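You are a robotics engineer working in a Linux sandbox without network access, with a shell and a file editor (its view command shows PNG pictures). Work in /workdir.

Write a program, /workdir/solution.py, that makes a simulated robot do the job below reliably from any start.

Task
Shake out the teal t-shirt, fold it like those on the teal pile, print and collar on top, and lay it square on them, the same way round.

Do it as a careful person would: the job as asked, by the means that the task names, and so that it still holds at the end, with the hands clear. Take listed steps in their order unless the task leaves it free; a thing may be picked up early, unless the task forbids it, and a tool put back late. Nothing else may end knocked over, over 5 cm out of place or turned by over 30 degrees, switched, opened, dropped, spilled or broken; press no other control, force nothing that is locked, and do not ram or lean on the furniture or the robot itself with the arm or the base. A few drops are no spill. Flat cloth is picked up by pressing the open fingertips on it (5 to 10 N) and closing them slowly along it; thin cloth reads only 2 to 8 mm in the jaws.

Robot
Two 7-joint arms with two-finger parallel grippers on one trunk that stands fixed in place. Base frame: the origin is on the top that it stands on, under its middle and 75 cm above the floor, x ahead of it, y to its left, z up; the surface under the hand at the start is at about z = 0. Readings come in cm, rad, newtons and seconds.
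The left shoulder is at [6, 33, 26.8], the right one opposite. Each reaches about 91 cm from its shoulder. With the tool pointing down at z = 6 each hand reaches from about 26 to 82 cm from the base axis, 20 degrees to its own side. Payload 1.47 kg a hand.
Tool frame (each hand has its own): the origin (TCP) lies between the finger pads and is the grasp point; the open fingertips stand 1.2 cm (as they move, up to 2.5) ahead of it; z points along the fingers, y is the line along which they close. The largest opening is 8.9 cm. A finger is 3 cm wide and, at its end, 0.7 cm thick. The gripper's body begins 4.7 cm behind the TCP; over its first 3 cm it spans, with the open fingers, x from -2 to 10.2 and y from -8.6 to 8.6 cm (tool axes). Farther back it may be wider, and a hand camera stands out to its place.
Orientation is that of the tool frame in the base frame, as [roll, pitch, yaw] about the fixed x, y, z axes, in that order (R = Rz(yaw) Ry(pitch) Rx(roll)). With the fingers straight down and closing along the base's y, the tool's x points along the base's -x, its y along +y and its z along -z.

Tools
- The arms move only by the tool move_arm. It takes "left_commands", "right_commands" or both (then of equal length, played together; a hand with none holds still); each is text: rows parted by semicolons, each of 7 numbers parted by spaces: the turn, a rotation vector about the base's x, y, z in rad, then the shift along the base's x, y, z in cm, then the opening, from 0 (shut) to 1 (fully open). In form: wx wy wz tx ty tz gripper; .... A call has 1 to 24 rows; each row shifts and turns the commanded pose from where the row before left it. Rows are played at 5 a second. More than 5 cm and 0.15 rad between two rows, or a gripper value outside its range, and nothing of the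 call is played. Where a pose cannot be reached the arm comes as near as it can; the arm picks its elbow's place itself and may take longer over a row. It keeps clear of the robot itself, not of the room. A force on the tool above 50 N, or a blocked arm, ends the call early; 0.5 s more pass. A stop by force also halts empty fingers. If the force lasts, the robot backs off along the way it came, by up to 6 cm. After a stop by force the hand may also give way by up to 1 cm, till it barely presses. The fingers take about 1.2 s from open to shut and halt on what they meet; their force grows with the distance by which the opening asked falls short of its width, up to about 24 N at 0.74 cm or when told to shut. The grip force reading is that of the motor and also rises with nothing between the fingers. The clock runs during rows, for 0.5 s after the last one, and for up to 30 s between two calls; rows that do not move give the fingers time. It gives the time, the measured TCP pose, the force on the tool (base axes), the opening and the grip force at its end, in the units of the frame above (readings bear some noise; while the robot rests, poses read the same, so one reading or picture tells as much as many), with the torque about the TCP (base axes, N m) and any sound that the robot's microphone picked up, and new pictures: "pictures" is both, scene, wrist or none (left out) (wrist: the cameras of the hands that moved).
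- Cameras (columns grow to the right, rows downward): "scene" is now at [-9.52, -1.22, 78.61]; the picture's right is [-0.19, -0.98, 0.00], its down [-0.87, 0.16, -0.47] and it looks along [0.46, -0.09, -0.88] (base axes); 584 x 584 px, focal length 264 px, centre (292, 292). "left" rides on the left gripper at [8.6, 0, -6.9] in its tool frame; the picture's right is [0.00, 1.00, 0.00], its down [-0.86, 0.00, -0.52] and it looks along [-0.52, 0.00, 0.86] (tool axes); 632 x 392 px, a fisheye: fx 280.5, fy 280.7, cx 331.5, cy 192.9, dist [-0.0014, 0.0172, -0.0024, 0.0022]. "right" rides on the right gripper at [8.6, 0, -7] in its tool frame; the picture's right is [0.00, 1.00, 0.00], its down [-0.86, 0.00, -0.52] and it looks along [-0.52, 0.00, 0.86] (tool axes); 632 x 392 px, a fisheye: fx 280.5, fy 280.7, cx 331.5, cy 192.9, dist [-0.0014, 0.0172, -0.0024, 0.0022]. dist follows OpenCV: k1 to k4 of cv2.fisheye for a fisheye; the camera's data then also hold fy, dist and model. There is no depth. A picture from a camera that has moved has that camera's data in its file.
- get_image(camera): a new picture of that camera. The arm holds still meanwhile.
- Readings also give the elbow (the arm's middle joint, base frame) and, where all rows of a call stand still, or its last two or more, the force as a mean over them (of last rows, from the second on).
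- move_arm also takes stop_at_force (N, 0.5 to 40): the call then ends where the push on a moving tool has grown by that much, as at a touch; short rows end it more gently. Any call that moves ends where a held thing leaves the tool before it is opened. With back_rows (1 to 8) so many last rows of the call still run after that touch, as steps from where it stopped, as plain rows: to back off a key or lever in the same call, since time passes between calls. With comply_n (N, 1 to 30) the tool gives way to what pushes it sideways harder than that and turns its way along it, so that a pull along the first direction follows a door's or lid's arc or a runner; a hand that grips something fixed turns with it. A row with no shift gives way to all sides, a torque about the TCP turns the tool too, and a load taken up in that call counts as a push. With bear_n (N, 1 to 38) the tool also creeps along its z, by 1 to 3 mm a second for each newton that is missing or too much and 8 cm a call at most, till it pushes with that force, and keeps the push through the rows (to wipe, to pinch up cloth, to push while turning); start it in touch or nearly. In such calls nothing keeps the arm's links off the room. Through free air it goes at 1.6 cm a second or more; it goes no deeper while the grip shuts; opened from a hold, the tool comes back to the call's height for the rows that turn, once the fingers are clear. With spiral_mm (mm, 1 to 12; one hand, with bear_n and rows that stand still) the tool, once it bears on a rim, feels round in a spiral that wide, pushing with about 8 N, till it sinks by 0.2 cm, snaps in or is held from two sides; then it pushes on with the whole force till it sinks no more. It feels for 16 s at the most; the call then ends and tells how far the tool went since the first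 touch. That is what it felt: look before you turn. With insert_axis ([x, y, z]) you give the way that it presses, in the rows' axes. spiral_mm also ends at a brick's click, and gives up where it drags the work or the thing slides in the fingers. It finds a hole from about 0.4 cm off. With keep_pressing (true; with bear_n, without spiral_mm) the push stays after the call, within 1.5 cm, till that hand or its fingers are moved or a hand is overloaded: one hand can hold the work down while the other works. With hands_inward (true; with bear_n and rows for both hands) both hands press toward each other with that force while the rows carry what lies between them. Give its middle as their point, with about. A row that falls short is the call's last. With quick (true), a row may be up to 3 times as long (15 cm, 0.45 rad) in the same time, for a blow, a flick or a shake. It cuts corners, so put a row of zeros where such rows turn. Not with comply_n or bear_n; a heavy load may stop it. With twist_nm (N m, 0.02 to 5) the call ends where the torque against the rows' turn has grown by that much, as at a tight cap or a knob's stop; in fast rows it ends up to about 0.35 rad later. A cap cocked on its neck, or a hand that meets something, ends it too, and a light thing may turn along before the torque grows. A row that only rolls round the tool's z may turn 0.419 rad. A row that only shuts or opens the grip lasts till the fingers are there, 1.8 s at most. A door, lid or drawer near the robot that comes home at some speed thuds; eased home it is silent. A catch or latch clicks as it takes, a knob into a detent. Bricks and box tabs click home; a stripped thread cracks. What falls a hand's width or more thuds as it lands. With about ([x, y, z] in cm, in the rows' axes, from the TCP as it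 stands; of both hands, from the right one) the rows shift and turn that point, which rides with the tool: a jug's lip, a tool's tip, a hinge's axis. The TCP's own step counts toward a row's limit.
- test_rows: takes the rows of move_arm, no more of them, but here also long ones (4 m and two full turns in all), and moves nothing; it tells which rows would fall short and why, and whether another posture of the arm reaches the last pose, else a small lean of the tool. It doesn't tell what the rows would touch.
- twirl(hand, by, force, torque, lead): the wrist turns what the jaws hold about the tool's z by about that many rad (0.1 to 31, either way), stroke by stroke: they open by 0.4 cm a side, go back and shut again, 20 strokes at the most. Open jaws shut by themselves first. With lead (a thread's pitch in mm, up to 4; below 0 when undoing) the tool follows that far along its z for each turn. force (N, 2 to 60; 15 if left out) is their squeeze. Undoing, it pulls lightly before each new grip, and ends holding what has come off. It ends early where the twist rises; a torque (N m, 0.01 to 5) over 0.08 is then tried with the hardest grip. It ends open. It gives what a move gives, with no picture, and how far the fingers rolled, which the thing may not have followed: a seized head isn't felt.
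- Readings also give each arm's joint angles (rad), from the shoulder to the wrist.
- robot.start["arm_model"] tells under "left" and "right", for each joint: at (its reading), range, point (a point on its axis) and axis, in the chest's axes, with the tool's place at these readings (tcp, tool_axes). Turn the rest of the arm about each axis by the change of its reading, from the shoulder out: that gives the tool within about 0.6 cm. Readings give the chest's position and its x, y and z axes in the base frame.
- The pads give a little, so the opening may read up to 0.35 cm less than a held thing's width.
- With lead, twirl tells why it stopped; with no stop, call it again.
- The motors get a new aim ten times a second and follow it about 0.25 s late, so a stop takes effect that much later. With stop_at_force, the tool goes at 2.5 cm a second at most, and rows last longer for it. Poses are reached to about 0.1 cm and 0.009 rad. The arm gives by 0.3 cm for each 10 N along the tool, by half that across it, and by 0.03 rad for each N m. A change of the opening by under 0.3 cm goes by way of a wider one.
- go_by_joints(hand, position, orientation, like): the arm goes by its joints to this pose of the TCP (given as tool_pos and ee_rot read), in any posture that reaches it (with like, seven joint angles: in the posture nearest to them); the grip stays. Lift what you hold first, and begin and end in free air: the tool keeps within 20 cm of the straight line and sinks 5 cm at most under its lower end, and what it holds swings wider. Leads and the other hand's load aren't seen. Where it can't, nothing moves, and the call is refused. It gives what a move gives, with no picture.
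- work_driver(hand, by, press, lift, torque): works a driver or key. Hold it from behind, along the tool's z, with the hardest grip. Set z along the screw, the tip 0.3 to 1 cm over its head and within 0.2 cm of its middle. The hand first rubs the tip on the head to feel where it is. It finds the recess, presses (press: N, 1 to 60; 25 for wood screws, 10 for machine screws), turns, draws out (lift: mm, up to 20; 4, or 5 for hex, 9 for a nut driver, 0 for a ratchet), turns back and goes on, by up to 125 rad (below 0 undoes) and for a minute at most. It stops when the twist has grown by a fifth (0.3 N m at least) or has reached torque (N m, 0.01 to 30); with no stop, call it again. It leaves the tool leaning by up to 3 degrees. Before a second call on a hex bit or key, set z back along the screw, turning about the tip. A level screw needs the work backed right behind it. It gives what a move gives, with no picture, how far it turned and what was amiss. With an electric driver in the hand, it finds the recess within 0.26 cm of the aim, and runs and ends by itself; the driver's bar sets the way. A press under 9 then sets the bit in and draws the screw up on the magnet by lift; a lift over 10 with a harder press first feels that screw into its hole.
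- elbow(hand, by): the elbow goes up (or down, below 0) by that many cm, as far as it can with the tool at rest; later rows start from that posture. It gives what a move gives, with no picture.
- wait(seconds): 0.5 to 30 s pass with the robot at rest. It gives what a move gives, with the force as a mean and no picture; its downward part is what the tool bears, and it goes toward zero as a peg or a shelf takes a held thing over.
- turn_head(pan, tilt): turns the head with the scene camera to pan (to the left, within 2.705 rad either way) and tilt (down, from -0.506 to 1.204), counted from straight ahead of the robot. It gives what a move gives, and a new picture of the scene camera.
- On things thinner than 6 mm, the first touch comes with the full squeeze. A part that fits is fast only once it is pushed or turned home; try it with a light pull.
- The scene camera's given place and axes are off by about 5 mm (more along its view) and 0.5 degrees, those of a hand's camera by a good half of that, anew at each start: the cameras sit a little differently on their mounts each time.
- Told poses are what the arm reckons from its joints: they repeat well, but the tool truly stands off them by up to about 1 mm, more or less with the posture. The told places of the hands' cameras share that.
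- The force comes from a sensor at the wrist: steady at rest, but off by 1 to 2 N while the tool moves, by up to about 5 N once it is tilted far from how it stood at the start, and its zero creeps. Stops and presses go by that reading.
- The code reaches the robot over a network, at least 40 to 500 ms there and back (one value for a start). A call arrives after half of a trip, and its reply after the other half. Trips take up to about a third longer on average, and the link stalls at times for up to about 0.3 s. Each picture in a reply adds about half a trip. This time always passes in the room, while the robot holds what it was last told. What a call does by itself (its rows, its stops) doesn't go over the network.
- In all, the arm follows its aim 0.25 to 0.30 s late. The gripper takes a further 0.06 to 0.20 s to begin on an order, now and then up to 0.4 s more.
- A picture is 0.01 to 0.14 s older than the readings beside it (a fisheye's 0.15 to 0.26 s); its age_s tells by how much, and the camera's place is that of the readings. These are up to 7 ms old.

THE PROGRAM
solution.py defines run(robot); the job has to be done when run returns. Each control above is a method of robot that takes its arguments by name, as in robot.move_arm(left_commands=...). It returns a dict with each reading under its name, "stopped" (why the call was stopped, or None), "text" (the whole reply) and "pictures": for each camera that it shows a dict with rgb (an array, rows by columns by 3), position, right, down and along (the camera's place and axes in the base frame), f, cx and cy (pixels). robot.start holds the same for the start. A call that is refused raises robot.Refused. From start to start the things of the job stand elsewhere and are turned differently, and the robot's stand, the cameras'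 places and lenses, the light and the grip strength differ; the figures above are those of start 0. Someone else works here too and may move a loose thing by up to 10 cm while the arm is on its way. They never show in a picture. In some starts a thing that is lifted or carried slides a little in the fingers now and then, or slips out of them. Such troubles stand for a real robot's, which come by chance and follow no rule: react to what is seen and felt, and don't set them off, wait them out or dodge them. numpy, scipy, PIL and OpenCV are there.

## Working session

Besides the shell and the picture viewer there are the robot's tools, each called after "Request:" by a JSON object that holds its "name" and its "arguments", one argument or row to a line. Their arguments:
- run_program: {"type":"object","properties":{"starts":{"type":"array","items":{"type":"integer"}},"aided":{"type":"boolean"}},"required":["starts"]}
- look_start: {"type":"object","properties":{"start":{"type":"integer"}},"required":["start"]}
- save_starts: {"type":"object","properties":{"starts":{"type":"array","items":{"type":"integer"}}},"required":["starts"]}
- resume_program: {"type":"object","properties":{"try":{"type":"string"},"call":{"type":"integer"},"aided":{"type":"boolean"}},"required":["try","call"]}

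Start 0 reads:
time_s: 0.0
left_tool_pos: [46.7, 21.37, 28.32]
left_ee_rot: [3.141, 0.0, -3.142]
left_force: [0.0, 0.0, 0.0]
left_moment: [0.0, 0.0, 0.0]
left_width: 8.88
left_gripper_force: 0.0
left_joint angles: [1.323, -0.325, -0.922, 2.07, -0.269, 1.283, -2.635]
left_elbow: [8.51, 40.2, 55.58]
right_tool_pos: [36.6, -13.98, 30.55]
right_ee_rot: [3.141, 0.002, 3.141]
right_force: [0.0, 0.0, 0.0]
right_moment: [0.0, 0.0, 0.0]
right_width: 8.88
right_gripper_force: 0.0
right_joint angles: [1.0, -0.436, -0.363, 2.211, -0.155, 1.344, -2.438]
right_elbow: [3.29, -40.71, 55.41]
chest position: [-0.0, 0.01, 26.79]
chest axes: [[1.0, 0.0, 0.0], [0.0, 1.0, 0.0], [0.0, 0.0, 1.0]]
head pan, tilt: [-0.187, 1.082]
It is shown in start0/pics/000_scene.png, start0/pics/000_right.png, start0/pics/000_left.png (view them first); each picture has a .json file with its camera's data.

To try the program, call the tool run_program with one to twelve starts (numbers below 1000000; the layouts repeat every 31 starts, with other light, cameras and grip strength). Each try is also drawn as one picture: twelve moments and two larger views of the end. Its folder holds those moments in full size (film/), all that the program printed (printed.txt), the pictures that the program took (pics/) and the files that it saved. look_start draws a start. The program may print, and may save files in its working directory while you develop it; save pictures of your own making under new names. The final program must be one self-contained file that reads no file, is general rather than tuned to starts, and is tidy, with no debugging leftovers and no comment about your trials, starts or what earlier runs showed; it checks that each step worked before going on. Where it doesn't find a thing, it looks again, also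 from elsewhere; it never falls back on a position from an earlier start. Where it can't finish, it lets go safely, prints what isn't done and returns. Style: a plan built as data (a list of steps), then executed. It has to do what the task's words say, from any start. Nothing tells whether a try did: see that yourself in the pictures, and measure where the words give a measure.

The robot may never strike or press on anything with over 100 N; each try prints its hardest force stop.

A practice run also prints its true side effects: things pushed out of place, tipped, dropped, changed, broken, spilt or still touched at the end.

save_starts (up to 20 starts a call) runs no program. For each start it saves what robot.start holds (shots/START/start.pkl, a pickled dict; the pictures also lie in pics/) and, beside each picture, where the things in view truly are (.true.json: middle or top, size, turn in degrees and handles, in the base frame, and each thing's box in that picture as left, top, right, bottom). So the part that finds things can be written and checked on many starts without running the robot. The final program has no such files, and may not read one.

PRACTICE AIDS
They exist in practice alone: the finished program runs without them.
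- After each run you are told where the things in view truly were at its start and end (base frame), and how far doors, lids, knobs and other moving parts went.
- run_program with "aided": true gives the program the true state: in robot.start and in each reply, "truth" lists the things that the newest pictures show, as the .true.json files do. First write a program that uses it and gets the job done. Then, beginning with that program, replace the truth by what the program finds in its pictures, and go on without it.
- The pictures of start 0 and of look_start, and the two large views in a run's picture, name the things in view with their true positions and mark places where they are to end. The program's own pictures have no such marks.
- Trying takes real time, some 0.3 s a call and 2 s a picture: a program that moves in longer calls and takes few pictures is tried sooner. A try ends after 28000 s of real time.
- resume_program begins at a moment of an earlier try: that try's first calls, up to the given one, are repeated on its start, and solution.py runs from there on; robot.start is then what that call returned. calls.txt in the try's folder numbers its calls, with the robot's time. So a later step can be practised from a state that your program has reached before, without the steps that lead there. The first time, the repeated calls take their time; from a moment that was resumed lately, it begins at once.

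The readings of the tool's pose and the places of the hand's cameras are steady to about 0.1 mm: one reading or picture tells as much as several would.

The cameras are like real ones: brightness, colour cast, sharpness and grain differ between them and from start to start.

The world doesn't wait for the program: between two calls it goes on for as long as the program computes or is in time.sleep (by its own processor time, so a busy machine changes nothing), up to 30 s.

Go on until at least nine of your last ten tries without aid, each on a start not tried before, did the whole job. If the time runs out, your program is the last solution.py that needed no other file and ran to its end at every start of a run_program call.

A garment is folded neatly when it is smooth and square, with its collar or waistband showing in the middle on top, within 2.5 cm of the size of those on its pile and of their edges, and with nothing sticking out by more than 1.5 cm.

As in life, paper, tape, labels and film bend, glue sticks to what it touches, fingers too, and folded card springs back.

```bash
cd /workdir; ls -laR . | head -50; cat start0/pics/*.json; nproc; free -g; python3 -c "import numpy, scipy, cv2, PIL; print(numpy.__version__, scipy.__version__, cv2.__version__, PIL.__version__)"; python3 --version
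```

```text
.:
total 16
drwxr-xr-x  4 agent agent 4096 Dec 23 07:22 .
drwxr-xr-x 22 root  root  4096 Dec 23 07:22 ..
drwxr-xr-x  2 agent agent 4096 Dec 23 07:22 pics
drwxr-xr-x  3 agent agent 4096 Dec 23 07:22 start0

./pics:
total 8
drwxr-xr-x 2 agent agent 4096 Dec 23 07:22 .
drwxr-xr-x 4 agent agent 4096 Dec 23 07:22 ..

./start0:
total 12
drwxr-xr-x 3 agent agent 4096 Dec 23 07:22 .
drwxr-xr-x 4 agent agent 4096 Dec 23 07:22 ..
drwxr-xr-x 2 agent agent 4096 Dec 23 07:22 pics

./start0/pics:
total 980
drwxr-xr-x 2 agent agent   4096 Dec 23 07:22 .
drwxr-xr-x 3 agent agent   4096 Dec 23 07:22 ..
-rw-r--r-- 1 agent agent    267 Jan  1  1970 000_left.json
-rw-r--r-- 1 agent agent 258895 Jan  1  1970 000_left.png
-rw-r--r-- 1 agent agent    267 Jan  1  1970 000_right.json
-rw-r--r-- 1 agent agent 286819 Jan  1  1970 000_right.png
-rw-r--r-- 1 agent agent    194 Jan  1  1970 000_scene.json
-rw-r--r-- 1 agent agent 429518 Jan  1  1970 000_scene.png
{"position": [38.17, 21.32, 35.24], "right": [0.0003, 1.0, 0.0014], "down": [0.8564, -0.001, 0.5165], "along": [0.5165, 0.001, -0.8564], "f": 280.5, "cx": 331.5, "cy": 192.9, "fy": 280.7, "dist": [-0.0014, 0.0172, -0.0024, 0.0022], "model": "fisheye", "age_s": 0.168}{"position": [27.97, -13.95, 37.43], "right": [0.0005, 1.0, 0.001], "down": [0.8559, -0.001, 0.5172], "along": [0.5172, 0.0006, -0.8559], "f": 280.5, "cx": 331.5, "cy": 192.9, "fy": 280.7, "dist": [-0.0014, 0.0172, -0.0024, 0.0022], "model": "fisheye", "age_s": 0.21}{"position": [-9.52, -1.22, 78.61], "right": [-0.1854, -0.9827, 0.0], "down": [-0.868, 0.1637, -0.4689], "along": [0.4607, -0.0869, -0.8833], "f": 263.9, "cx": 292.0, "cy": 292.0, "age_s": 0.03}2
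               total        used        free      shared  buff/cache   available
Mem:               3           0           3           0           0           3
Swap:              0           0           0
2.3.5 1.16.1 4.12.0 12.3.0
Python 3.13.15
```

View /workdir/start0/pics/000_scene.png

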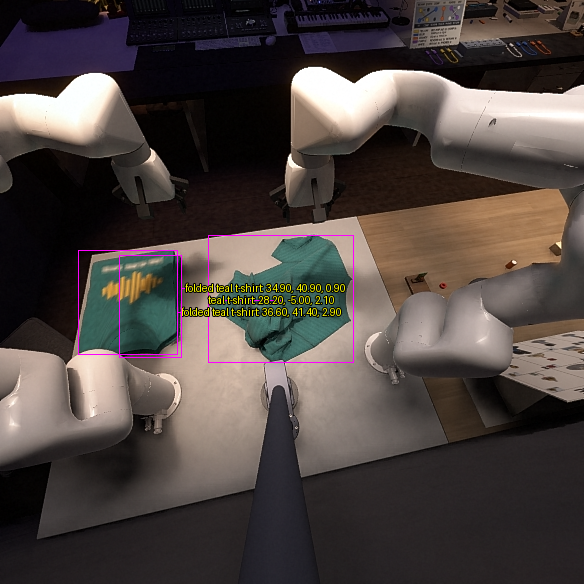

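View /workdir/start0/pics/000_right.png

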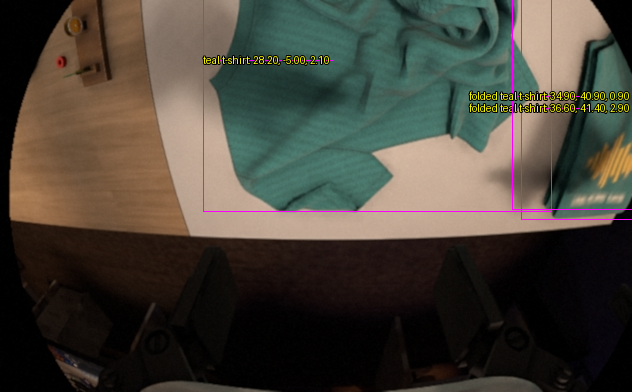

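View /workdir/start0/pics/000_left.png

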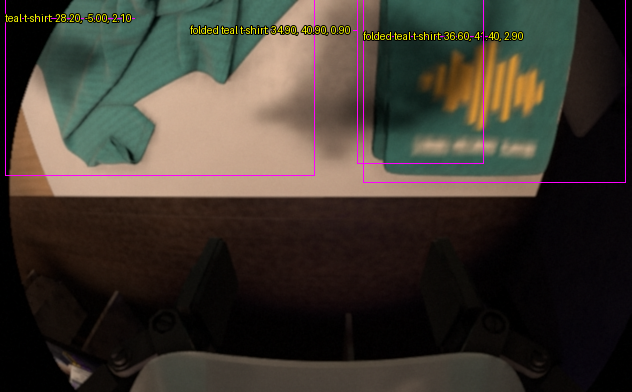

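Request:
{"name": "save_starts", "arguments": {
  "starts": [0,1,2,3,4,5,6,7,8,9,10,11,12,13,14,15]
}}

```text
shots/0: start.pkl, pics/000_scene.true.json, pics/000_right.true.json, pics/000_left.true.json
shots/1: start.pkl, pics/000_scene.true.json, pics/000_right.true.json, pics/000_left.true.json
shots/2: start.pkl, pics/000_scene.true.json, pics/000_right.true.json, pics/000_left.true.json
shots/3: start.pkl, pics/000_scene.true.json, pics/000_right.true.json, pics/000_left.true.json
shots/4: start.pkl, pics/000_scene.true.json, pics/000_right.true.json, pics/000_left.true.json
shots/5: start.pkl, pics/000_scene.true.json, pics/000_right.true.json, pics/000_left.true.json
shots/6: start.pkl, pics/000_scene.true.json, pics/000_right.true.json, pics/000_left.true.json
shots/7: start.pkl, pics/000_scene.true.json, pics/000_right.true.json, pics/000_left.true.json
shots/8: start.pkl, pics/000_scene.true.json, pics/000_right.true.json, pics/000_left.true.json
shots/9: start.pkl, pics/000_scene.true.json, pics/000_right.true.json, pics/000_left.true.json
shots/10: start.pkl, pics/000_scene.true.json, pics/000_right.true.json, pics/000_left.true.json
shots/11: start.pkl, pics/000_scene.true.json, pics/000_right.true.json, pics/000_left.true.json
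shots/12: start.pkl, pics/000_scene.true.json, pics/000_right.true.json, pics/000_left.true.json
shots/13: start.pkl, pics/000_scene.true.json, pics/000_right.true.json, pics/000_left.true.json
shots/14: start.pkl, pics/000_scene.true.json, pics/000_right.true.json, pics/000_left.true.json
shots/15: start.pkl, pics/000_scene.true.json, pics/000_right.true.json, pics/000_left.true.json
```

Request:
{"name": "look_start", "arguments": {
  "start": 1
}}

```text
time_s: 0.0
left_tool_pos: [33.99, 19.45, 35.62]
left_ee_rot: [3.141, 0.0, 3.141]
left_force: [0.0, 0.0, 0.0]
left_moment: [0.0, 0.0, 0.0]
left_width: 8.87
left_gripper_force: 0.1
left_joint angles: [0.906, -0.6, -0.314, 2.18, -0.176, 1.538, -2.494]
left_elbow: [-0.4, 43.8, 53.82]
right_tool_pos: [37.52, -11.26, 31.84]
right_ee_rot: [-3.142, 0.0, -3.142]
right_force: [0.0, 0.0, 0.0]
right_moment: [0.0, 0.0, 0.0]
right_width: 8.87
right_gripper_force: 0.0
right_joint angles: [0.838, -0.335, -0.197, 2.112, -0.066, 1.358, -2.477]
right_elbow: [3.59, -37.19, 56.21]
chest position: [-0.01, -0.01, 26.79]
chest axes: [[1.0, 0.0, 0.0], [0.0, 1.0, 0.0], [0.0, 0.0, 1.0]]
head pan, tilt: [-0.155, 1.068]
pictures: runs/002_start1/pics/000_scene.png, runs/002_start1/pics/000_right.png, runs/002_start1/pics/000_left.png
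```

```bash
cd /workdir; ls; ls shots/0 shots/0/pics; cat shots/0/pics/*.true.json; python3 -c "
import pickle
s=pickle.load(open('shots/0/start.pkl','rb'))
for k,v in s.items():
    if k!='pictures': print(k,':',v)
for k,v in s['pictures'].items(): print(k,{a:(b if a!='rgb' else b.shape) for a,b in v.items()})
"
```

```text
pics
runs
shots
start0
shots/0:
pics
start.pkl

shots/0/pics:
000_left.json
000_left.png
000_left.true.json
000_right.json
000_right.png
000_right.true.json
000_scene.json
000_scene.png
000_scene.true.json
{"time_s": 0.0, "things": [{"name": "teal t-shirt", "centre": [28.2, -5.0, 2.1], "corners": [[52.7, -23.7, 0.5], [31.6, 18.3, 0.2], [8.4, -0.9, 0.2], [32.3, -30.9, 0.2]], "top_z": 11.7, "own_corners": [[20.6, -2.0, 0.2], [31.6, 18.3, 0.2], [49.4, -16.7, 1.8], [11.9, 2.9, 0.3]], "lies_open": 0.4, "neck": [25.8, -26.5, 0.2], "box": [5, -134, 314, 175]}, {"name": "folded teal t-shirt", "centre": [36.6, 41.4, 2.9], "size": [28.6, 37.2, 2.0], "yaw": 91.0, "tilt": 0, "foot_top_z": [2.0, 3.9], "box": [363, -108, 625, 182]}, {"name": "folded teal t-shirt", "centre": [34.9, 40.9, 0.9], "size": [28.6, 37.2, 2.0], "yaw": 89.0, "tilt": 0, "foot_top_z": [-0.4, 2.2], "box": [357, -104, 483, 163]}]}{"time_s": 0.0, "things": [{"name": "teal t-shirt", "centre": [28.2, -5.0, 2.1], "corners": [[52.7, -23.7, 0.5], [31.6, 18.3, 0.2], [8.4, -0.9, 0.2], [32.3, -30.9, 0.2]], "top_z": 11.7, "own_corners": [[20.6, -2.0, 0.2], [31.6, 18.3, 0.2], [49.4, -16.7, 1.8], [11.9, 2.9, 0.3]], "lies_open": 0.4, "neck": [25.8, -26.5, 0.2], "box": [203, -95, 551, 211]}, {"name": "folded teal t-shirt", "centre": [36.6, 41.4, 2.9], "size": [28.6, 37.2, 2.0], "yaw": 91.0, "tilt": 0, "foot_top_z": [2.0, 3.9], "box": [521, -1, 658, 219]}, {"name": "folded teal t-shirt", "centre": [34.9, 40.9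, 0.9], "size": [28.6, 37.2, 2.0], "yaw": 89.0, "tilt": 0, "foot_top_z": [-0.4, 2.2], "box": [512, -7, 658, 209]}]}{"time_s": 0.0, "things": [{"name": "teal t-shirt", "centre": [28.2, -5.0, 2.1], "corners": [[52.7, -23.7, 0.5], [31.6, 18.3, 0.2], [8.4, -0.9, 0.2], [32.3, -30.9, 0.2]], "top_z": 11.7, "own_corners": [[20.6, -2.0, 0.2], [31.6, 18.3, 0.2], [49.4, -16.7, 1.8], [11.9, 2.9, 0.3]], "lies_open": 0.4, "neck": [25.8, -26.5, 0.2], "box": [208, 235, 353, 362]}, {"name": "folded teal t-shirt", "centre": [36.6, 41.4, 2.9], "size": [28.6, 37.2, 2.0], "yaw": 91.0, "tilt": 0, "foot_top_z": [2.0, 3.9], "box": [78, 250, 177, 354]}, {"name": "folded teal t-shirt", "centre": [34.9, 40.9, 0.9], "size": [28.6, 37.2, 2.0], "yaw": 89.0, "tilt": 0, "foot_top_z": [-0.4, 2.2], "box": [119, 255, 181, 357]}]}stopped : None
text : time_s: 0.0
left_tool_pos: [46.7, 21.37, 28.32]
left_ee_rot: [3.141, 0.0, -3.142]
left_force: [0.0, 0.0, 0.0]
left_moment: [0.0, 0.0, 0.0]
left_width: 8.88
left_gripper_force: 0.0
left_joint angles: [1.323, -0.325, -0.922, 2.07, -0.269, 1.283, -2.635]
left_elbow: [8.51, 40.2, 55.58]
right_tool_pos: [36.6, -13.98, 30.55]
right_ee_rot: [3.141, 0.002, 3.141]
right_force: [0.0, 0.0, 0.0]
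right_moment: [0.0, 0.0, 0.0]
right_width: 8.88
right_gripper_force: 0.0
right_joint angles: [1.0, -0.436, -0.363, 2.211, -0.155, 1.344, -2.438]
right_elbow: [3.29, -40.71, 55.41]
chest position: [-0.0, 0.01, 26.79]
chest axes: [[1.0, 0.0, 0.0], [0.0, 1.0, 0.0], [0.0, 0.0, 1.0]]
head pan, tilt: [-0.187, 1.082]
time_s : 0.0
left_tool_pos : [46.7, 21.37, 28.32]
left_ee_rot : [3.141, 0.0, -3.142]
left_force : [0.0, 0.0, 0.0]
left_moment : [0.0, 0.0, 0.0]
left_width : 8.88
left_gripper_force : 0.0
left_joint angles : [1.323, -0.325, -0.922, 2.07, -0.269, 1.283, -2.635]
left_elbow : [8.51, 40.2, 55.58]
right_tool_pos : [36.6, -13.98, 30.55]
right_ee_rot : [3.141, 0.002, 3.141]
right_force : [0.0, 0.0, 0.0]
right_moment : [0.0, 0.0, 0.0]
right_width : 8.88
right_gripper_force : 0.0
right_joint angles : [1.0, -0.436, -0.363, 2.211, -0.155, 1.344, -2.438]
right_elbow : [3.29, -40.71, 55.41]
chest position : [-0.0, 0.01, 26.79]
chest axes : [[1.0, 0.0, 0.0], [0.0, 1.0, 0.0], [0.0, 0.0, 1.0]]
head pan, tilt : [-0.187, 1.082]
arm_model : {'left': {'at': [1.32209, -0.32463, -0.92066, 2.07083, -0.26826, 1.28229, -2.63562], 'range': [[-3.05433, 3.05433], [-2.02458, 2.05949], [-3.05433, 3.05433], [-0.05236, 3.15905], [-3.05433, 3.05433], [-1.65806, 3.10669], [-3.05433, 3.05433]], 'point': [[6.0, 33.0, 0.0], [6.0, 33.0, 0.0], [3.7, 42.06, 27.77], [8.49, 40.17, 28.79], [40.07, 25.03, 26.19], [40.07, 25.03, 26.19], [46.72, 21.36, 16.49]], 'axis': [[0.0, 0.0, -1.0], [0.9692, 0.2461, 0.0], [0.0785, -0.3092, -0.9477], [0.401, 0.8802, -0.2539], [-0.8386, 0.4643, 0.2849], [0.4843, 0.8749, 0.0001], [0.0003, -0.0003, 1.0]], 'slides': [False, False, False, False, False, False, False], 'tcp': [46.71, 21.36, 1.51], 'tool_axes': [[-1.0, -0.0004, 0.0003], [-0.0004, 1.0, 0.0003], [-0.0003, 0.0003, -1.0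]]}, 'right': {'at': [0.99972, -0.43686, -0.36233, 2.21098, -0.15516, 1.34425, -2.4377], 'range': [[-3.05433, 3.05433], [-2.02458, 2.05949], [-3.05433, 3.05433], [-0.05236, 3.15905], [-3.05433, 3.05433], [-1.65806, 3.10669], [-3.05433, 3.05433]], 'point': [[6.0, -33.0, 0.0], [6.0, -33.0, 0.0], [-0.7, -43.43, 26.55], [3.27, -40.69, 28.63], [30.8, -18.89, 28.42], [30.8, -18.89, 28.42], [36.6, -13.97, 18.72]], 'axis': [[0.0, 0.0, 1.0], [-0.8413, 0.5405, 0.0], [-0.2287, -0.356, 0.9061], [-0.6131, 0.7756, 0.15], [0.743, 0.6307, -0.224], [-0.6472, 0.7623, -0.0006], [0.0009, 0.0, -1.0]], 'slides': [False, False, False, False, False, False, False], 'tcp': [36.61, -13.97, 3.74], 'tool_axes': [[-1.0, 0.0, -0.0009], [0.0, 1.0, 0.0], [0.0009, 0.0, -1.0]]}}
scene {'position': array([-9.52, -1.22, 78.61]), 'right': array([-0.1854, -0.9827,  0.    ]), 'down': array([-0.868 ,  0.1637, -0.4689]), 'along': array([ 0.4607, -0.0869, -0.8833]), 'f': 263.9, 'cx': 292.0, 'cy': 292.0, 'age_s': 0.03, 'rgb': (584, 584, 3)}
right {'position': array([ 27.97, -13.95,  37.43]), 'right': array([5.e-04, 1.e+00, 1.e-03]), 'down': array([ 0.8559, -0.001 ,  0.5172]), 'along': array([ 5.172e-01,  6.000e-04, -8.559e-01]), 'f': 280.5, 'cx': 331.5, 'cy': 192.9, 'fy': 280.7, 'dist': array([-0.0014,  0.0172, -0.0024,  0.0022]), 'model': 'fisheye', 'age_s': 0.21, 'rgb': (392, 632, 3)}
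left {'position': array([38.17, 21.32, 35.24]), 'right': array([3.0e-04, 1.0e+00, 1.4e-03]), 'down': array([ 0.8564, -0.001 ,  0.5165]), 'along': array([ 0.5165,  0.001 , -0.8564]), 'f': 280.5, 'cx': 331.5, 'cy': 192.9, 'fy': 280.7, 'dist': array([-0.0014,  0.0172, -0.0024,  0.0022]), 'model': 'fisheye', 'age_s': 0.168, 'rgb': (392, 632, 3)}
```

Request:
{"name": "save_starts", "arguments": {
  "starts": [16,17,18,19,20,21,22,23,24,25,26,27,28,29,30]
}}

```text
shots/16: start.pkl, pics/000_scene.true.json, pics/000_right.true.json, pics/000_left.true.json
shots/17: start.pkl, pics/000_scene.true.json, pics/000_right.true.json, pics/000_left.true.json
shots/18: start.pkl, pics/000_scene.true.json, pics/000_right.true.json, pics/000_left.true.json
shots/19: start.pkl, pics/000_scene.true.json, pics/000_right.true.json, pics/000_left.true.json
shots/20: start.pkl, pics/000_scene.true.json, pics/000_right.true.json, pics/000_left.true.json
shots/21: start.pkl, pics/000_scene.true.json, pics/000_right.true.json, pics/000_left.true.json
shots/22: start.pkl, pics/000_scene.true.json, pics/000_right.true.json, pics/000_left.true.json
shots/23: start.pkl, pics/000_scene.true.json, pics/000_right.true.json, pics/000_left.true.json
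shots/24: start.pkl, pics/000_scene.true.json, pics/000_right.true.json, pics/000_left.true.json
shots/25: start.pkl, pics/000_scene.true.json, pics/000_right.true.json, pics/000_left.true.json
shots/26: start.pkl, pics/000_scene.true.json, pics/000_right.true.json, pics/000_left.true.json
shots/27: start.pkl, pics/000_scene.true.json, pics/000_right.true.json, pics/000_left.true.json
shots/28: start.pkl, pics/000_scene.true.json, pics/000_right.true.json, pics/000_left.true.json
shots/29: start.pkl, pics/000_scene.true.json, pics/000_right.true.json, pics/000_left.true.json
shots/30: start.pkl, pics/000_scene.true.json, pics/000_right.true.json, pics/000_left.true.json
```

```bash
cd /workdir; mkdir -p dev view; cat > dev/sheet0.py <<'E'
import pickle, json, numpy as np, cv2
ims=[]
for s in range(31):
    st=pickle.load(open(f'shots/{s}/start.pkl','rb'))
    im=st['pictures']['scene']['rgb'].copy()
    cv2.putText(im,str(s),(5,30),0,1,(255,255,0),2)
    ims.append(cv2.resize(im,(480,480),interpolation=cv2.INTER_AREA))
    t=json.load(open(f'shots/{s}/pics/000_scene.true.json'))
    print(s, st['head pan, tilt'], st['pictures']['scene']['position'], st['pictures']['scene']['f'])
    for th in t['things']:
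        print('   ',{k:v for k,v in th.items() if k not in('box','corners','tilt')})
ims.append(np.zeros_like(ims[0]))
for k in range(0,32,12):
    b=ims[k:k+12]
    while len(b)<12: b.append(np.zeros_like(ims[0]))
    g=np.vstack([np.hstack(b[i:i+4]) for i in range(0,12,4)])
    cv2.imwrite(f'view/sheet{k}.jpg',g[...,::-1],[1,88])
E
python3 dev/sheet0.py
```

```text
0 [-0.187, 1.082] [-9.52 -1.22 78.61] 263.9
    {'name': 'teal t-shirt', 'centre': [28.2, -5.0, 2.1], 'top_z': 11.7, 'own_corners': [[20.6, -2.0, 0.2], [31.6, 18.3, 0.2], [49.4, -16.7, 1.8], [11.9, 2.9, 0.3]], 'lies_open': 0.4, 'neck': [25.8, -26.5, 0.2]}
    {'name': 'folded teal t-shirt', 'centre': [36.6, 41.4, 2.9], 'size': [28.6, 37.2, 2.0], 'yaw': 91.0, 'foot_top_z': [2.0, 3.9]}
    {'name': 'folded teal t-shirt', 'centre': [34.9, 40.9, 0.9], 'size': [28.6, 37.2, 2.0], 'yaw': 89.0, 'foot_top_z': [-0.4, 2.2]}
1 [-0.155, 1.068] [-9.38 -1.03 78.7 ] 256.6
    {'name': 'teal t-shirt', 'centre': [29.8, -4.7, 2.1], 'top_z': 11.7, 'own_corners': [[22.7, -0.7, 0.2], [36.4, 17.8, 0.2], [49.2, -19.3, 1.8], [14.8, 5.4, 0.3]], 'lies_open': 0.4, 'neck': [24.4, -25.7, 0.2]}
    {'name': 'folded teal t-shirt', 'centre': [36.6, 41.4, 2.9], 'size': [28.6, 37.2, 2.0], 'yaw': 91.0, 'foot_top_z': [2.0, 3.9]}
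    {'name': 'folded teal t-shirt', 'centre': [34.9, 40.9, 0.9], 'size': [28.6, 37.2, 2.0], 'yaw': 89.0, 'foot_top_z': [-0.4, 2.2]}
2 [-0.166, 1.077] [-9.46 -1.09 78.66] 220.3
    {'name': 'teal t-shirt', 'centre': [31.5, -2.5, 2.1], 'top_z': 11.7, 'own_corners': [[23.8, 0.3, 0.2], [34.3, 20.8, 0.2], [53.0, -13.8, 1.8], [15.0, 5.0, 0.3]], 'lies_open': 0.4, 'neck': [29.6, -24.1, 0.2]}
    {'name': 'folded teal t-shirt', 'centre': [36.7, 41.4, 2.9], 'size': [28.6, 37.2, 2.0], 'yaw': 91.0, 'foot_top_z': [2.0, 3.9]}
    {'name': 'folded teal t-shirt', 'centre': [34.9, 40.9, 0.9], 'size': [28.6, 37.2, 2.0], 'yaw': 89.0, 'foot_top_z': [-0.4, 2.2]}
    {'name': 'circuit card', 'centre': [26.9, -51.5, 4.0], 'size': [2.8, 0.7, 5.2], 'yaw': 90.0, 'foot_top_z': [1.4, 6.6]}
    {'name': 'microphone capsule', 'centre': [19.8, -51.5, 3.4], 'size': [1.0, 3.0, 4.0], 'yaw': 90.0, 'foot_top_z': [1.4, 5.5]}
3 [-0.428, 1.107] [-10.16  -2.66  78.46] 242.8
    {'name': 'teal t-shirt', 'centre': [31.1, -9.8, 2.1], 'top_z': 11.7, 'own_corners': [[24.2, -5.3, 0.2], [39.1, 12.3, 0.2], [49.5, -25.6, 1.8], [16.7, 1.2, 0.3]], 'lies_open': 0.4, 'neck': [24.4, -30.4, 0.2]}
    {'name': 'folded teal t-shirt', 'centre': [36.7, 36.4, 2.9], 'size': [28.6, 37.2, 2.0], 'yaw': 91.0, 'foot_top_z': [2.0, 3.9]}
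    {'name': 'folded teal t-shirt', 'centre': [34.9, 35.9, 0.9], 'size': [28.6, 37.2, 2.0], 'yaw': 89.0, 'foot_top_z': [-0.4, 2.2]}
    {'name': 'circuit card', 'centre': [26.9, -56.5, 4.0], 'size': [2.8, 0.7, 5.2], 'yaw': 90.0, 'foot_top_z': [1.4, 6.6]}
4 [-0.428, 1.051] [-9.8  -2.83 78.82] 289.0
    {'name': 'teal t-shirt', 'centre': [32.4, -14.6, 2.1], 'top_z': 11.7, 'own_corners': [[24.9, -11.2, 0.2], [37.0, 8.5, 0.2], [53.0, -27.4, 1.8], [16.5, -5.8, 0.3]], 'lies_open': 0.4, 'neck': [28.9, -36.0, 0.2]}
    {'name': 'folded teal t-shirt', 'centre': [36.7, 31.4, 2.9], 'size': [28.6, 37.2, 2.0], 'yaw': 91.0, 'foot_top_z': [2.0, 3.9]}
    {'name': 'folded teal t-shirt', 'centre': [34.9, 30.9, 0.9], 'size': [28.6, 37.2, 2.0], 'yaw': 89.0, 'foot_top_z': [-0.4, 2.2]}
    {'name': 'circuit card', 'centre': [26.9, -61.5, 4.0], 'size': [2.8, 0.7, 5.2], 'yaw': 90.0, 'foot_top_z': [1.4, 6.6]}
    {'name': 'pop screen', 'centre': [9.5, -61.5, 10.3], 'size': [1.0, 8.4, 17.8], 'yaw': 90.0, 'foot_top_z': [1.4, 19.2]}
    {'name': 'microphone capsule', 'centre': [19.8, -61.5, 3.4], 'size': [1.0, 3.0, 4.0], 'yaw': 90.0, 'foot_top_z': [1.4, 5.5]}
5 [-0.087, 1.11] [-9.62 -0.56 78.43] 284.8
    {'name': 'teal t-shirt', 'centre': [30.2, -4.7, 2.1], 'top_z': 11.7, 'own_corners': [[22.3, -2.3, 0.2], [31.7, 18.8, 0.2], [52.3, -14.6, 1.8], [13.3, 1.9, 0.3]], 'lies_open': 0.4, 'neck': [29.6, -26.3, 0.2]}
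    {'name': 'folded teal t-shirt', 'centre': [36.6, 41.4, 2.9], 'size': [28.6, 37.2, 2.0], 'yaw': 91.0, 'foot_top_z': [2.0, 3.9]}
    {'name': 'folded teal t-shirt', 'centre': [34.9, 40.9, 0.9], 'size': [28.6, 37.2, 2.0], 'yaw': 89.0, 'foot_top_z': [-0.4, 2.2]}
6 [-0.063, 1.079] [-9.39 -0.41 78.64] 248.8
    {'name': 'teal t-shirt', 'centre': [29.4, -3.2, 2.1], 'top_z': 11.7, 'own_corners': [[21.6, -0.4, 0.2], [32.0, 20.2, 0.2], [50.9, -14.2, 1.8], [12.8, 4.3, 0.3]], 'lies_open': 0.4, 'neck': [27.7, -24.8, 0.2]}
    {'name': 'folded teal t-shirt', 'centre': [36.7, 41.4, 2.9], 'size': [28.6, 37.2, 2.0], 'yaw': 91.0, 'foot_top_z': [2.0, 3.9]}
    {'name': 'folded teal t-shirt', 'centre': [34.9, 40.9, 0.9], 'size': [28.6, 37.2, 2.0], 'yaw': 89.0, 'foot_top_z': [-0.4, 2.2]}
7 [-0.391, 1.011] [-9.45 -2.7  79.11] 227.7
    {'name': 'teal t-shirt', 'centre': [31.8, -11.7, 2.1], 'top_z': 11.7, 'own_corners': [[24.7, -7.6, 0.2], [38.5, 10.8, 0.2], [51.1, -26.4, 1.8], [16.8, -1.5, 0.3]], 'lies_open': 0.4, 'neck': [26.3, -32.7, 0.2]}
    {'name': 'folded teal t-shirt', 'centre': [36.7, 36.4, 2.9], 'size': [28.6, 37.2, 2.0], 'yaw': 91.0, 'foot_top_z': [2.0, 3.9]}
    {'name': 'folded teal t-shirt', 'centre': [34.9, 35.9, 0.9], 'size': [28.6, 37.2, 2.0], 'yaw': 89.0, 'foot_top_z': [-0.4, 2.2]}
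    {'name': 'circuit card', 'centre': [26.9, -56.5, 4.0], 'size': [2.8, 0.7, 5.2], 'yaw': 90.0, 'foot_top_z': [1.4, 6.6]}
8 [-0.356, 1.044] [-9.57 -2.39 78.87] 218.0
    {'name': 'teal t-shirt', 'centre': [32.7, -13.0, 2.1], 'top_z': 11.7, 'own_corners': [[25.5, -8.9, 0.2], [39.2, 9.7, 0.2], [52.2, -27.4, 1.8], [17.6, -2.9, 0.3]], 'lies_open': 0.4, 'neck': [27.5, -34.0, 0.2]}
    {'name': 'circuit card', 'centre': [26.9, -61.5, 4.0], 'size': [2.8, 0.7, 5.2], 'yaw': 90.0, 'foot_top_z': [1.4, 6.6]}
    {'name': 'microphone capsule', 'centre': [19.8, -61.5, 3.4], 'size': [1.0, 3.0, 4.0], 'yaw': 90.0, 'foot_top_z': [1.4, 5.5]}
    {'name': 'folded teal t-shirt', 'centre': [36.7, 31.4, 2.9], 'size': [28.6, 37.2, 2.0], 'yaw': 91.0, 'foot_top_z': [2.0, 3.9]}
    {'name': 'folded teal t-shirt', 'centre': [34.9, 30.9, 0.9], 'size': [28.6, 37.2, 2.0], 'yaw': 89.0, 'foot_top_z': [-0.4, 2.2]}
    {'name': 'pop screen', 'centre': [9.5, -61.5, 10.3], 'size': [1.0, 8.4, 17.8], 'yaw': 90.0, 'foot_top_z': [1.4, 19.2]}
    {'name': 'rubber damper', 'centre': [24.0, -70.0, 0.5], 'size': [2.0, 2.0, 1.0], 'yaw': 90.0, 'foot_top_z': [0.0, 1.0]}
    {'name': 'parts rack', 'centre': [17.0, -61.5, 2.2], 'size': [6.0, 25.0, 4.4], 'yaw': 90.0, 'foot_top_z': [0.0, 4.4]}
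9 [-0.386, 1.063] [-9.75 -2.54 78.75] 260.4
    {'name': 'teal t-shirt', 'centre': [30.5, -14.4, 2.1], 'top_z': 11.7, 'own_corners': [[22.6, -12.1, 0.2], [31.5, 9.1, 0.2], [52.8, -24.0, 1.8], [13.4, -8.1, 0.3]], 'lies_open': 0.4, 'neck': [30.3, -36.1, 0.2]}
    {'name': 'folded teal t-shirt', 'centre': [36.6, 31.4, 2.9], 'size': [28.6, 37.2, 2.0], 'yaw': 91.0, 'foot_top_z': [2.0, 3.9]}
    {'name': 'folded teal t-shirt', 'centre': [34.9, 30.9, 0.9], 'size': [28.6, 37.2, 2.0], 'yaw': 89.0, 'foot_top_z': [-0.4, 2.2]}
    {'name': 'circuit card', 'centre': [26.9, -61.5, 4.0], 'size': [2.8, 0.7, 5.2], 'yaw': 90.0, 'foot_top_z': [1.4, 6.6]}
    {'name': 'microphone capsule', 'centre': [19.8, -61.5, 3.4], 'size': [1.0, 3.0, 4.0], 'yaw': 90.0, 'foot_top_z': [1.4, 5.5]}
    {'name': 'parts rack', 'centre': [17.0, -61.5, 2.2], 'size': [6.0, 25.0, 4.4], 'yaw': 90.0, 'foot_top_z': [0.0, 4.4]}
10 [-0.232, 1.072] [-9.5  -1.53 78.69] 289.0
    {'name': 'teal t-shirt', 'centre': [29.6, -4.5, 2.1], 'top_z': 11.7, 'own_corners': [[22.8, 0.1, 0.2], [37.8, 17.5, 0.2], [47.9, -20.4, 1.8], [15.3, 6.7, 0.3]], 'lies_open': 0.4, 'neck': [22.8, -25.1, 0.2]}
    {'name': 'folded teal t-shirt', 'centre': [36.7, 41.4, 2.9], 'size': [28.6, 37.2, 2.0], 'yaw': 91.0, 'foot_top_z': [2.0, 3.9]}
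    {'name': 'folded teal t-shirt', 'centre': [34.9, 40.9, 0.9], 'size': [28.6, 37.2, 2.0], 'yaw': 89.0, 'foot_top_z': [-0.4, 2.2]}
11 [-0.262, 1.054] [-9.45 -1.76 78.79] 271.1
    {'name': 'teal t-shirt', 'centre': [30.6, -11.5, 2.1], 'top_z': 11.7, 'own_corners': [[23.2, -7.8, 0.2], [35.8, 11.5, 0.2], [50.9, -24.8, 1.8], [14.9, -2.3, 0.3]], 'lies_open': 0.41, 'neck': [26.6, -32.7, 0.2]}
    {'name': 'folded teal t-shirt', 'centre': [36.6, 31.4, 2.9], 'size': [28.6, 37.2, 2.0], 'yaw': 91.0, 'foot_top_z': [2.0, 3.9]}
    {'name': 'folded teal t-shirt', 'centre': [34.9, 30.9, 0.9], 'size': [28.6, 37.2, 2.0], 'yaw': 89.0, 'foot_top_z': [-0.4, 2.2]}
    {'name': 'circuit card', 'centre': [26.9, -61.5, 4.0], 'size': [2.8, 0.7, 5.2], 'yaw': 90.0, 'foot_top_z': [1.4, 6.6]}
    {'name': 'microphone capsule', 'centre': [19.8, -61.5, 3.4], 'size': [1.0, 3.0, 4.0], 'yaw': 90.0, 'foot_top_z': [1.4, 5.5]}
12 [-0.017, 1.201] [-10.28  -0.1   77.89] 263.6
    {'name': 'teal t-shirt', 'centre': [27.6, -1.9, 2.1], 'top_z': 11.7, 'own_corners': [[20.0, 1.2, 0.2], [31.2, 21.4, 0.2], [48.7, -13.8, 1.8], [11.4, 6.2, 0.3]], 'lies_open': 0.4, 'neck': [25.1, -23.4, 0.2]}
    {'name': 'folded teal t-shirt', 'centre': [36.6, 41.4, 2.9], 'size': [28.6, 37.2, 2.0], 'yaw': 91.0, 'foot_top_z': [2.0, 3.9]}
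    {'name': 'folded teal t-shirt', 'centre': [34.9, 40.9, 0.9], 'size': [28.6, 37.2, 2.0], 'yaw': 89.0, 'foot_top_z': [-0.4, 2.2]}
13 [-0.077, 1.012] [-8.77 -0.56 78.81] 289.7
    {'name': 'teal t-shirt', 'centre': [34.0, -0.6, 2.1], 'top_z': 11.7, 'own_corners': [[26.4, 2.7, 0.2], [38.3, 22.5, 0.2], [54.7, -13.2, 1.8], [18.0, 8.0, 0.3]], 'lies_open': 0.4, 'neck': [30.7, -22.0, 0.2]}
    {'name': 'folded teal t-shirt', 'centre': [36.6, 41.4, 2.9], 'size': [28.6, 37.2, 2.0], 'yaw': 91.0, 'foot_top_z': [2.0, 3.9]}
    {'name': 'folded teal t-shirt', 'centre': [34.9, 40.9, 0.9], 'size': [28.6, 37.2, 2.0], 'yaw': 89.0, 'foot_top_z': [-0.4, 2.2]}
14 [-0.065, 1.075] [-9.37 -0.43 78.67] 242.8
    {'name': 'teal t-shirt', 'centre': [29.4, -1.7, 2.1], 'top_z': 11.8, 'own_corners': [[21.9, 1.7, 0.2], [33.9, 21.4, 0.2], [50.0, -14.5, 1.8], [13.5, 7.1, 0.3]], 'lies_open': 0.4, 'neck': [25.9, -23.1, 0.2]}
    {'name': 'folded teal t-shirt', 'centre': [36.7, 41.4, 2.9], 'size': [28.6, 37.2, 2.0], 'yaw': 91.0, 'foot_top_z': [2.0, 3.9]}
    {'name': 'folded teal t-shirt', 'centre': [34.9, 40.9, 0.9], 'size': [28.6, 37.2, 2.0], 'yaw': 89.0, 'foot_top_z': [-0.4, 2.2]}
15 [-0.014, 1.201] [-10.28  -0.08  77.88] 259.0
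    {'name': 'teal t-shirt', 'centre': [28.6, -2.1, 2.1], 'top_z': 11.7, 'own_corners': [[20.9, 0.9, 0.2], [31.8, 21.2, 0.2], [49.9, -13.7, 1.8], [12.2, 5.7, 0.3]], 'lies_open': 0.4, 'neck': [26.4, -23.7, 0.2]}
    {'name': 'circuit card', 'centre': [26.9, -51.5, 4.0], 'size': [2.8, 0.7, 5.2], 'yaw': 90.0, 'foot_top_z': [1.4, 6.6]}
    {'name': 'folded teal t-shirt', 'centre': [36.7, 41.4, 2.9], 'size': [28.6, 37.2, 2.0], 'yaw': 91.0, 'foot_top_z': [2.0, 3.9]}
    {'name': 'folded teal t-shirt', 'centre': [34.9, 40.9, 0.9], 'size': [28.6, 37.2, 2.0], 'yaw': 89.0, 'foot_top_z': [-0.4, 2.2]}
    {'name': 'microphone capsule', 'centre': [19.8, -51.5, 3.4], 'size': [1.0, 3.0, 4.0], 'yaw': 90.0, 'foot_top_z': [1.4, 5.5]}
16 [-0.127, 1.056] [-9.27 -0.87 78.79] 250.1
    {'name': 'teal t-shirt', 'centre': [31.8, -4.8, 2.1], 'top_z': 11.7, 'own_corners': [[23.9, -2.4, 0.2], [33.1, 18.7, 0.2], [54.0, -14.6, 1.8], [14.8, 1.7, 0.3]], 'lies_open': 0.4, 'neck': [31.3, -26.4, 0.2]}
    {'name': 'folded teal t-shirt', 'centre': [36.7, 41.4, 2.9], 'size': [28.6, 37.2, 2.0], 'yaw': 91.0, 'foot_top_z': [2.0, 3.9]}
    {'name': 'folded teal t-shirt', 'centre': [34.9, 40.9, 0.9], 'size': [28.6, 37.2, 2.0], 'yaw': 89.0, 'foot_top_z': [-0.4, 2.2]}
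17 [-0.206, 1.061] [-9.4  -1.38 78.75] 244.7
    {'name': 'teal t-shirt', 'centre': [29.7, -3.2, 2.1], 'top_z': 11.7, 'own_corners': [[22.0, -0.2, 0.2], [33.0, 20.1, 0.2], [51.0, -14.9, 1.8], [13.3, 4.7, 0.3]], 'lies_open': 0.4, 'neck': [27.4, -24.7, 0.2]}
    {'name': 'folded teal t-shirt', 'centre': [36.6, 41.4, 2.9], 'size': [28.6, 37.2, 2.0], 'yaw': 91.0, 'foot_top_z': [2.0, 3.9]}
    {'name': 'folded teal t-shirt', 'centre': [34.9, 40.9, 0.9], 'size': [28.6, 37.2, 2.0], 'yaw': 89.0, 'foot_top_z': [-0.4, 2.2]}
18 [-0.284, 1.082] [-9.66 -1.85 78.62] 235.6
    {'name': 'teal t-shirt', 'centre': [28.8, -7.4, 2.1], 'top_z': 11.7, 'own_corners': [[21.5, -3.5, 0.2], [34.9, 15.4, 0.2], [48.5, -21.5, 1.8], [13.5, 2.4, 0.3]], 'lies_open': 0.4, 'neck': [23.9, -28.5, 0.2]}
    {'name': 'folded teal t-shirt', 'centre': [36.7, 36.4, 2.9], 'size': [28.6, 37.2, 2.0], 'yaw': 91.0, 'foot_top_z': [2.0, 3.9]}
    {'name': 'folded teal t-shirt', 'centre': [34.9, 35.9, 0.9], 'size': [28.6, 37.2, 2.0], 'yaw': 89.0, 'foot_top_z': [-0.4, 2.2]}
19 [-0.147, 1.051] [-9.25 -0.99 78.83] 296.9
    {'name': 'teal t-shirt', 'centre': [32.0, -1.4, 2.1], 'top_z': 11.7, 'own_corners': [[24.5, 2.1, 0.2], [36.8, 21.6, 0.2], [52.4, -14.4, 1.8], [16.2, 7.6, 0.3]], 'lies_open': 0.4, 'neck': [28.3, -22.7, 0.2]}
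    {'name': 'folded teal t-shirt', 'centre': [36.7, 41.4, 2.9], 'size': [28.6, 37.2, 2.0], 'yaw': 91.0, 'foot_top_z': [2.0, 3.9]}
    {'name': 'folded teal t-shirt', 'centre': [34.9, 40.9, 0.9], 'size': [28.6, 37.2, 2.0], 'yaw': 89.0, 'foot_top_z': [-0.4, 2.2]}
    {'name': 'circuit card', 'centre': [26.9, -51.5, 4.0], 'size': [2.8, 0.7, 5.2], 'yaw': 90.0, 'foot_top_z': [1.4, 6.6]}
20 [-0.077, 1.065] [-9.29 -0.52 78.74] 264.4
    {'name': 'teal t-shirt', 'centre': [31.3, -1.1, 2.1], 'top_z': 11.8, 'own_corners': [[23.8, 2.4, 0.2], [36.0, 22.0, 0.2], [51.8, -14.0, 1.8], [15.4, 7.7, 0.3]], 'lies_open': 0.4, 'neck': [27.7, -22.5, 0.2]}
    {'name': 'folded teal t-shirt', 'centre': [36.6, 41.4, 2.9], 'size': [28.6, 37.2, 2.0], 'yaw': 91.0, 'foot_top_z': [2.0, 3.9]}
    {'name': 'folded teal t-shirt', 'centre': [34.9, 40.9, 0.9], 'size': [28.6, 37.2, 2.0], 'yaw': 89.0, 'foot_top_z': [-0.4, 2.2]}
21 [-0.168, 1.086] [-9.52 -1.1  78.59] 223.2
    {'name': 'teal t-shirt', 'centre': [27.7, -8.9, 2.1], 'top_z': 11.7, 'own_corners': [[19.9, -6.4, 0.2], [29.3, 14.6, 0.2], [49.8, -18.9, 1.8], [10.8, -2.2, 0.3]], 'lies_open': 0.4, 'neck': [27.0, -30.5, 0.2]}
    {'name': 'folded teal t-shirt', 'centre': [36.6, 36.4, 2.9], 'size': [28.6, 37.2, 2.0], 'yaw': 91.0, 'foot_top_z': [2.0, 3.9]}
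    {'name': 'folded teal t-shirt', 'centre': [34.9, 35.9, 0.9], 'size': [28.6, 37.2, 2.0], 'yaw': 89.0, 'foot_top_z': [-0.4, 2.2]}
22 [-0.122, 1.079] [-9.42 -0.81 78.64] 241.8
    {'name': 'teal t-shirt', 'centre': [28.7, -3.6, 2.1], 'top_z': 11.7, 'own_corners': [[21.5, 0.4, 0.2], [34.9, 19.1, 0.2], [48.3, -17.8, 1.8], [13.5, 6.3, 0.3]], 'lies_open': 0.4, 'neck': [23.7, -24.6, 0.2]}
    {'name': 'folded teal t-shirt', 'centre': [36.7, 41.4, 2.9], 'size': [28.6, 37.2, 2.0], 'yaw': 91.0, 'foot_top_z': [2.0, 3.9]}
    {'name': 'folded teal t-shirt', 'centre': [34.9, 40.9, 0.9], 'size': [28.6, 37.2, 2.0], 'yaw': 89.0, 'foot_top_z': [-0.4, 2.2]}
    {'name': 'circuit card', 'centre': [26.9, -51.5, 4.0], 'size': [2.8, 0.7, 5.2], 'yaw': 90.0, 'foot_top_z': [1.4, 6.6]}
23 [-0.168, 1.073] [-9.43 -1.11 78.67] 224.3
    {'name': 'teal t-shirt', 'centre': [27.9, -1.5, 2.1], 'top_z': 11.7, 'own_corners': [[20.3, 1.6, 0.2], [31.4, 21.8, 0.2], [49.1, -13.3, 1.8], [11.6, 6.5, 0.3]], 'lies_open': 0.4, 'neck': [25.4, -23.0, 0.2]}
    {'name': 'folded teal t-shirt', 'centre': [36.7, 41.4, 2.9], 'size': [28.6, 37.2, 2.0], 'yaw': 91.0, 'foot_top_z': [2.0, 3.9]}
    {'name': 'folded teal t-shirt', 'centre': [34.9, 40.9, 0.9], 'size': [28.6, 37.2, 2.0], 'yaw': 89.0, 'foot_top_z': [-0.4, 2.2]}
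24 [-0.056, 1.058] [-9.24 -0.38 78.77] 226.8
    {'name': 'teal t-shirt', 'centre': [31.0, -4.4, 2.1], 'top_z': 11.7, 'own_corners': [[23.1, -2.1, 0.2], [32.1, 19.1, 0.2], [53.2, -14.0, 1.8], [14.0, 1.9, 0.3]], 'lies_open': 0.4, 'neck': [30.7, -26.1, 0.2]}
    {'name': 'folded teal t-shirt', 'centre': [36.7, 41.4, 2.9], 'size': [28.6, 37.2, 2.0], 'yaw': 91.0, 'foot_top_z': [2.0, 3.9]}
    {'name': 'folded teal t-shirt', 'centre': [34.9, 40.9, 0.9], 'size': [28.6, 37.2, 2.0], 'yaw': 89.0, 'foot_top_z': [-0.4, 2.2]}
25 [-0.159, 1.058] [-9.31 -1.06 78.78] 288.6
    {'name': 'teal t-shirt', 'centre': [32.2, -2.2, 2.1], 'top_z': 11.7, 'own_corners': [[24.6, 1.1, 0.2], [36.4, 20.9, 0.2], [52.9, -14.7, 1.8], [16.1, 6.3, 0.3]], 'lies_open': 0.4, 'neck': [29.0, -23.7, 0.2]}
    {'name': 'folded teal t-shirt', 'centre': [36.7, 41.4, 2.9], 'size': [28.6, 37.2, 2.0], 'yaw': 91.0, 'foot_top_z': [2.0, 3.9]}
    {'name': 'folded teal t-shirt', 'centre': [34.9, 40.9, 0.9], 'size': [28.6, 37.2, 2.0], 'yaw': 89.0, 'foot_top_z': [-0.4, 2.2]}
26 [-0.054, 1.183] [-10.16  -0.31  77.98] 303.2
    {'name': 'teal t-shirt', 'centre': [27.8, -2.5, 2.1], 'top_z': 11.7, 'own_corners': [[20.3, 0.9, 0.2], [32.4, 20.6, 0.2], [48.4, -15.3, 1.8], [11.9, 6.3, 0.3]], 'lies_open': 0.4, 'neck': [24.3, -23.9, 0.2]}
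    {'name': 'folded teal t-shirt', 'centre': [36.7, 41.4, 2.9], 'size': [28.6, 37.2, 2.0], 'yaw': 91.0, 'foot_top_z': [2.0, 3.9]}
    {'name': 'folded teal t-shirt', 'centre': [34.9, 40.9, 0.9], 'size': [28.6, 37.2, 2.0], 'yaw': 89.0, 'foot_top_z': [-0.4, 2.2]}
27 [-0.182, 1.084] [-9.52 -1.18 78.6 ] 276.7
    {'name': 'teal t-shirt', 'centre': [28.0, -4.4, 2.1], 'top_z': 11.7, 'own_corners': [[20.2, -1.7, 0.2], [30.3, 19.0, 0.2], [49.8, -15.1, 1.8], [11.3, 2.8, 0.3]], 'lies_open': 0.4, 'neck': [26.5, -26.0, 0.2]}
    {'name': 'folded teal t-shirt', 'centre': [36.7, 41.4, 2.9], 'size': [28.6, 37.2, 2.0], 'yaw': 91.0, 'foot_top_z': [2.0, 3.9]}
    {'name': 'folded teal t-shirt', 'centre': [34.9, 40.9, 0.9], 'size': [28.6, 37.2, 2.0], 'yaw': 89.0, 'foot_top_z': [-0.4, 2.2]}
28 [-0.119, 0.993] [-8.84 -0.85 79.23] 288.3
    {'name': 'teal t-shirt', 'centre': [28.3, -4.2, 2.1], 'top_z': 11.7, 'own_corners': [[21.6, 0.7, 0.2], [37.4, 17.6, 0.2], [45.9, -20.8, 1.8], [14.4, 7.6, 0.3]], 'lies_open': 0.4, 'neck': [20.6, -24.4, 0.2]}
    {'name': 'circuit card', 'centre': [26.9, -51.5, 4.0], 'size': [2.8, 0.7, 5.2], 'yaw': 90.0, 'foot_top_z': [1.4, 6.6]}
    {'name': 'folded teal t-shirt', 'centre': [36.7, 41.4, 2.9], 'size': [28.6, 37.2, 2.0], 'yaw': 91.0, 'foot_top_z': [2.0, 3.9]}
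    {'name': 'folded teal t-shirt', 'centre': [34.9, 40.9, 0.9], 'size': [28.6, 37.2, 2.0], 'yaw': 89.0, 'foot_top_z': [-0.4, 2.2]}
    {'name': 'microphone capsule', 'centre': [19.8, -51.5, 3.4], 'size': [1.0, 3.0, 4.0], 'yaw': 90.0, 'foot_top_z': [1.4, 5.5]}
29 [0.054, 1.047] [-9.17  0.38 78.85] 227.6
    {'name': 'teal t-shirt', 'centre': [32.6, 0.4, 2.1], 'top_z': 11.7, 'own_corners': [[25.0, 3.8, 0.2], [37.0, 23.5, 0.2], [53.3, -12.2, 1.8], [16.6, 9.1, 0.3]], 'lies_open': 0.4, 'neck': [29.2, -21.0, 0.2]}
    {'name': 'folded teal t-shirt', 'centre': [36.7, 41.4, 2.9], 'size': [28.6, 37.2, 2.0], 'yaw': 91.0, 'foot_top_z': [2.0, 3.9]}
    {'name': 'folded teal t-shirt', 'centre': [34.9, 40.9, 0.9], 'size': [28.6, 37.2, 2.0], 'yaw': 89.0, 'foot_top_z': [-0.4, 2.2]}
30 [-0.098, 1.086] [-9.46 -0.64 78.59] 231.2
    {'name': 'teal t-shirt', 'centre': [28.8, -2.0, 2.1], 'top_z': 11.7, 'own_corners': [[21.2, 1.2, 0.2], [32.8, 21.1, 0.2], [49.6, -14.4, 1.8], [12.7, 6.4, 0.3]], 'lies_open': 0.4, 'neck': [25.7, -23.5, 0.2]}
    {'name': 'folded teal t-shirt', 'centre': [36.7, 41.4, 2.9], 'size': [28.6, 37.2, 2.0], 'yaw': 91.0, 'foot_top_z': [2.0, 3.9]}
    {'name': 'folded teal t-shirt', 'centre': [34.9, 40.9, 0.9], 'size': [28.6, 37.2, 2.0], 'yaw': 89.0, 'foot_top_z': [-0.4, 2.2]}
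```

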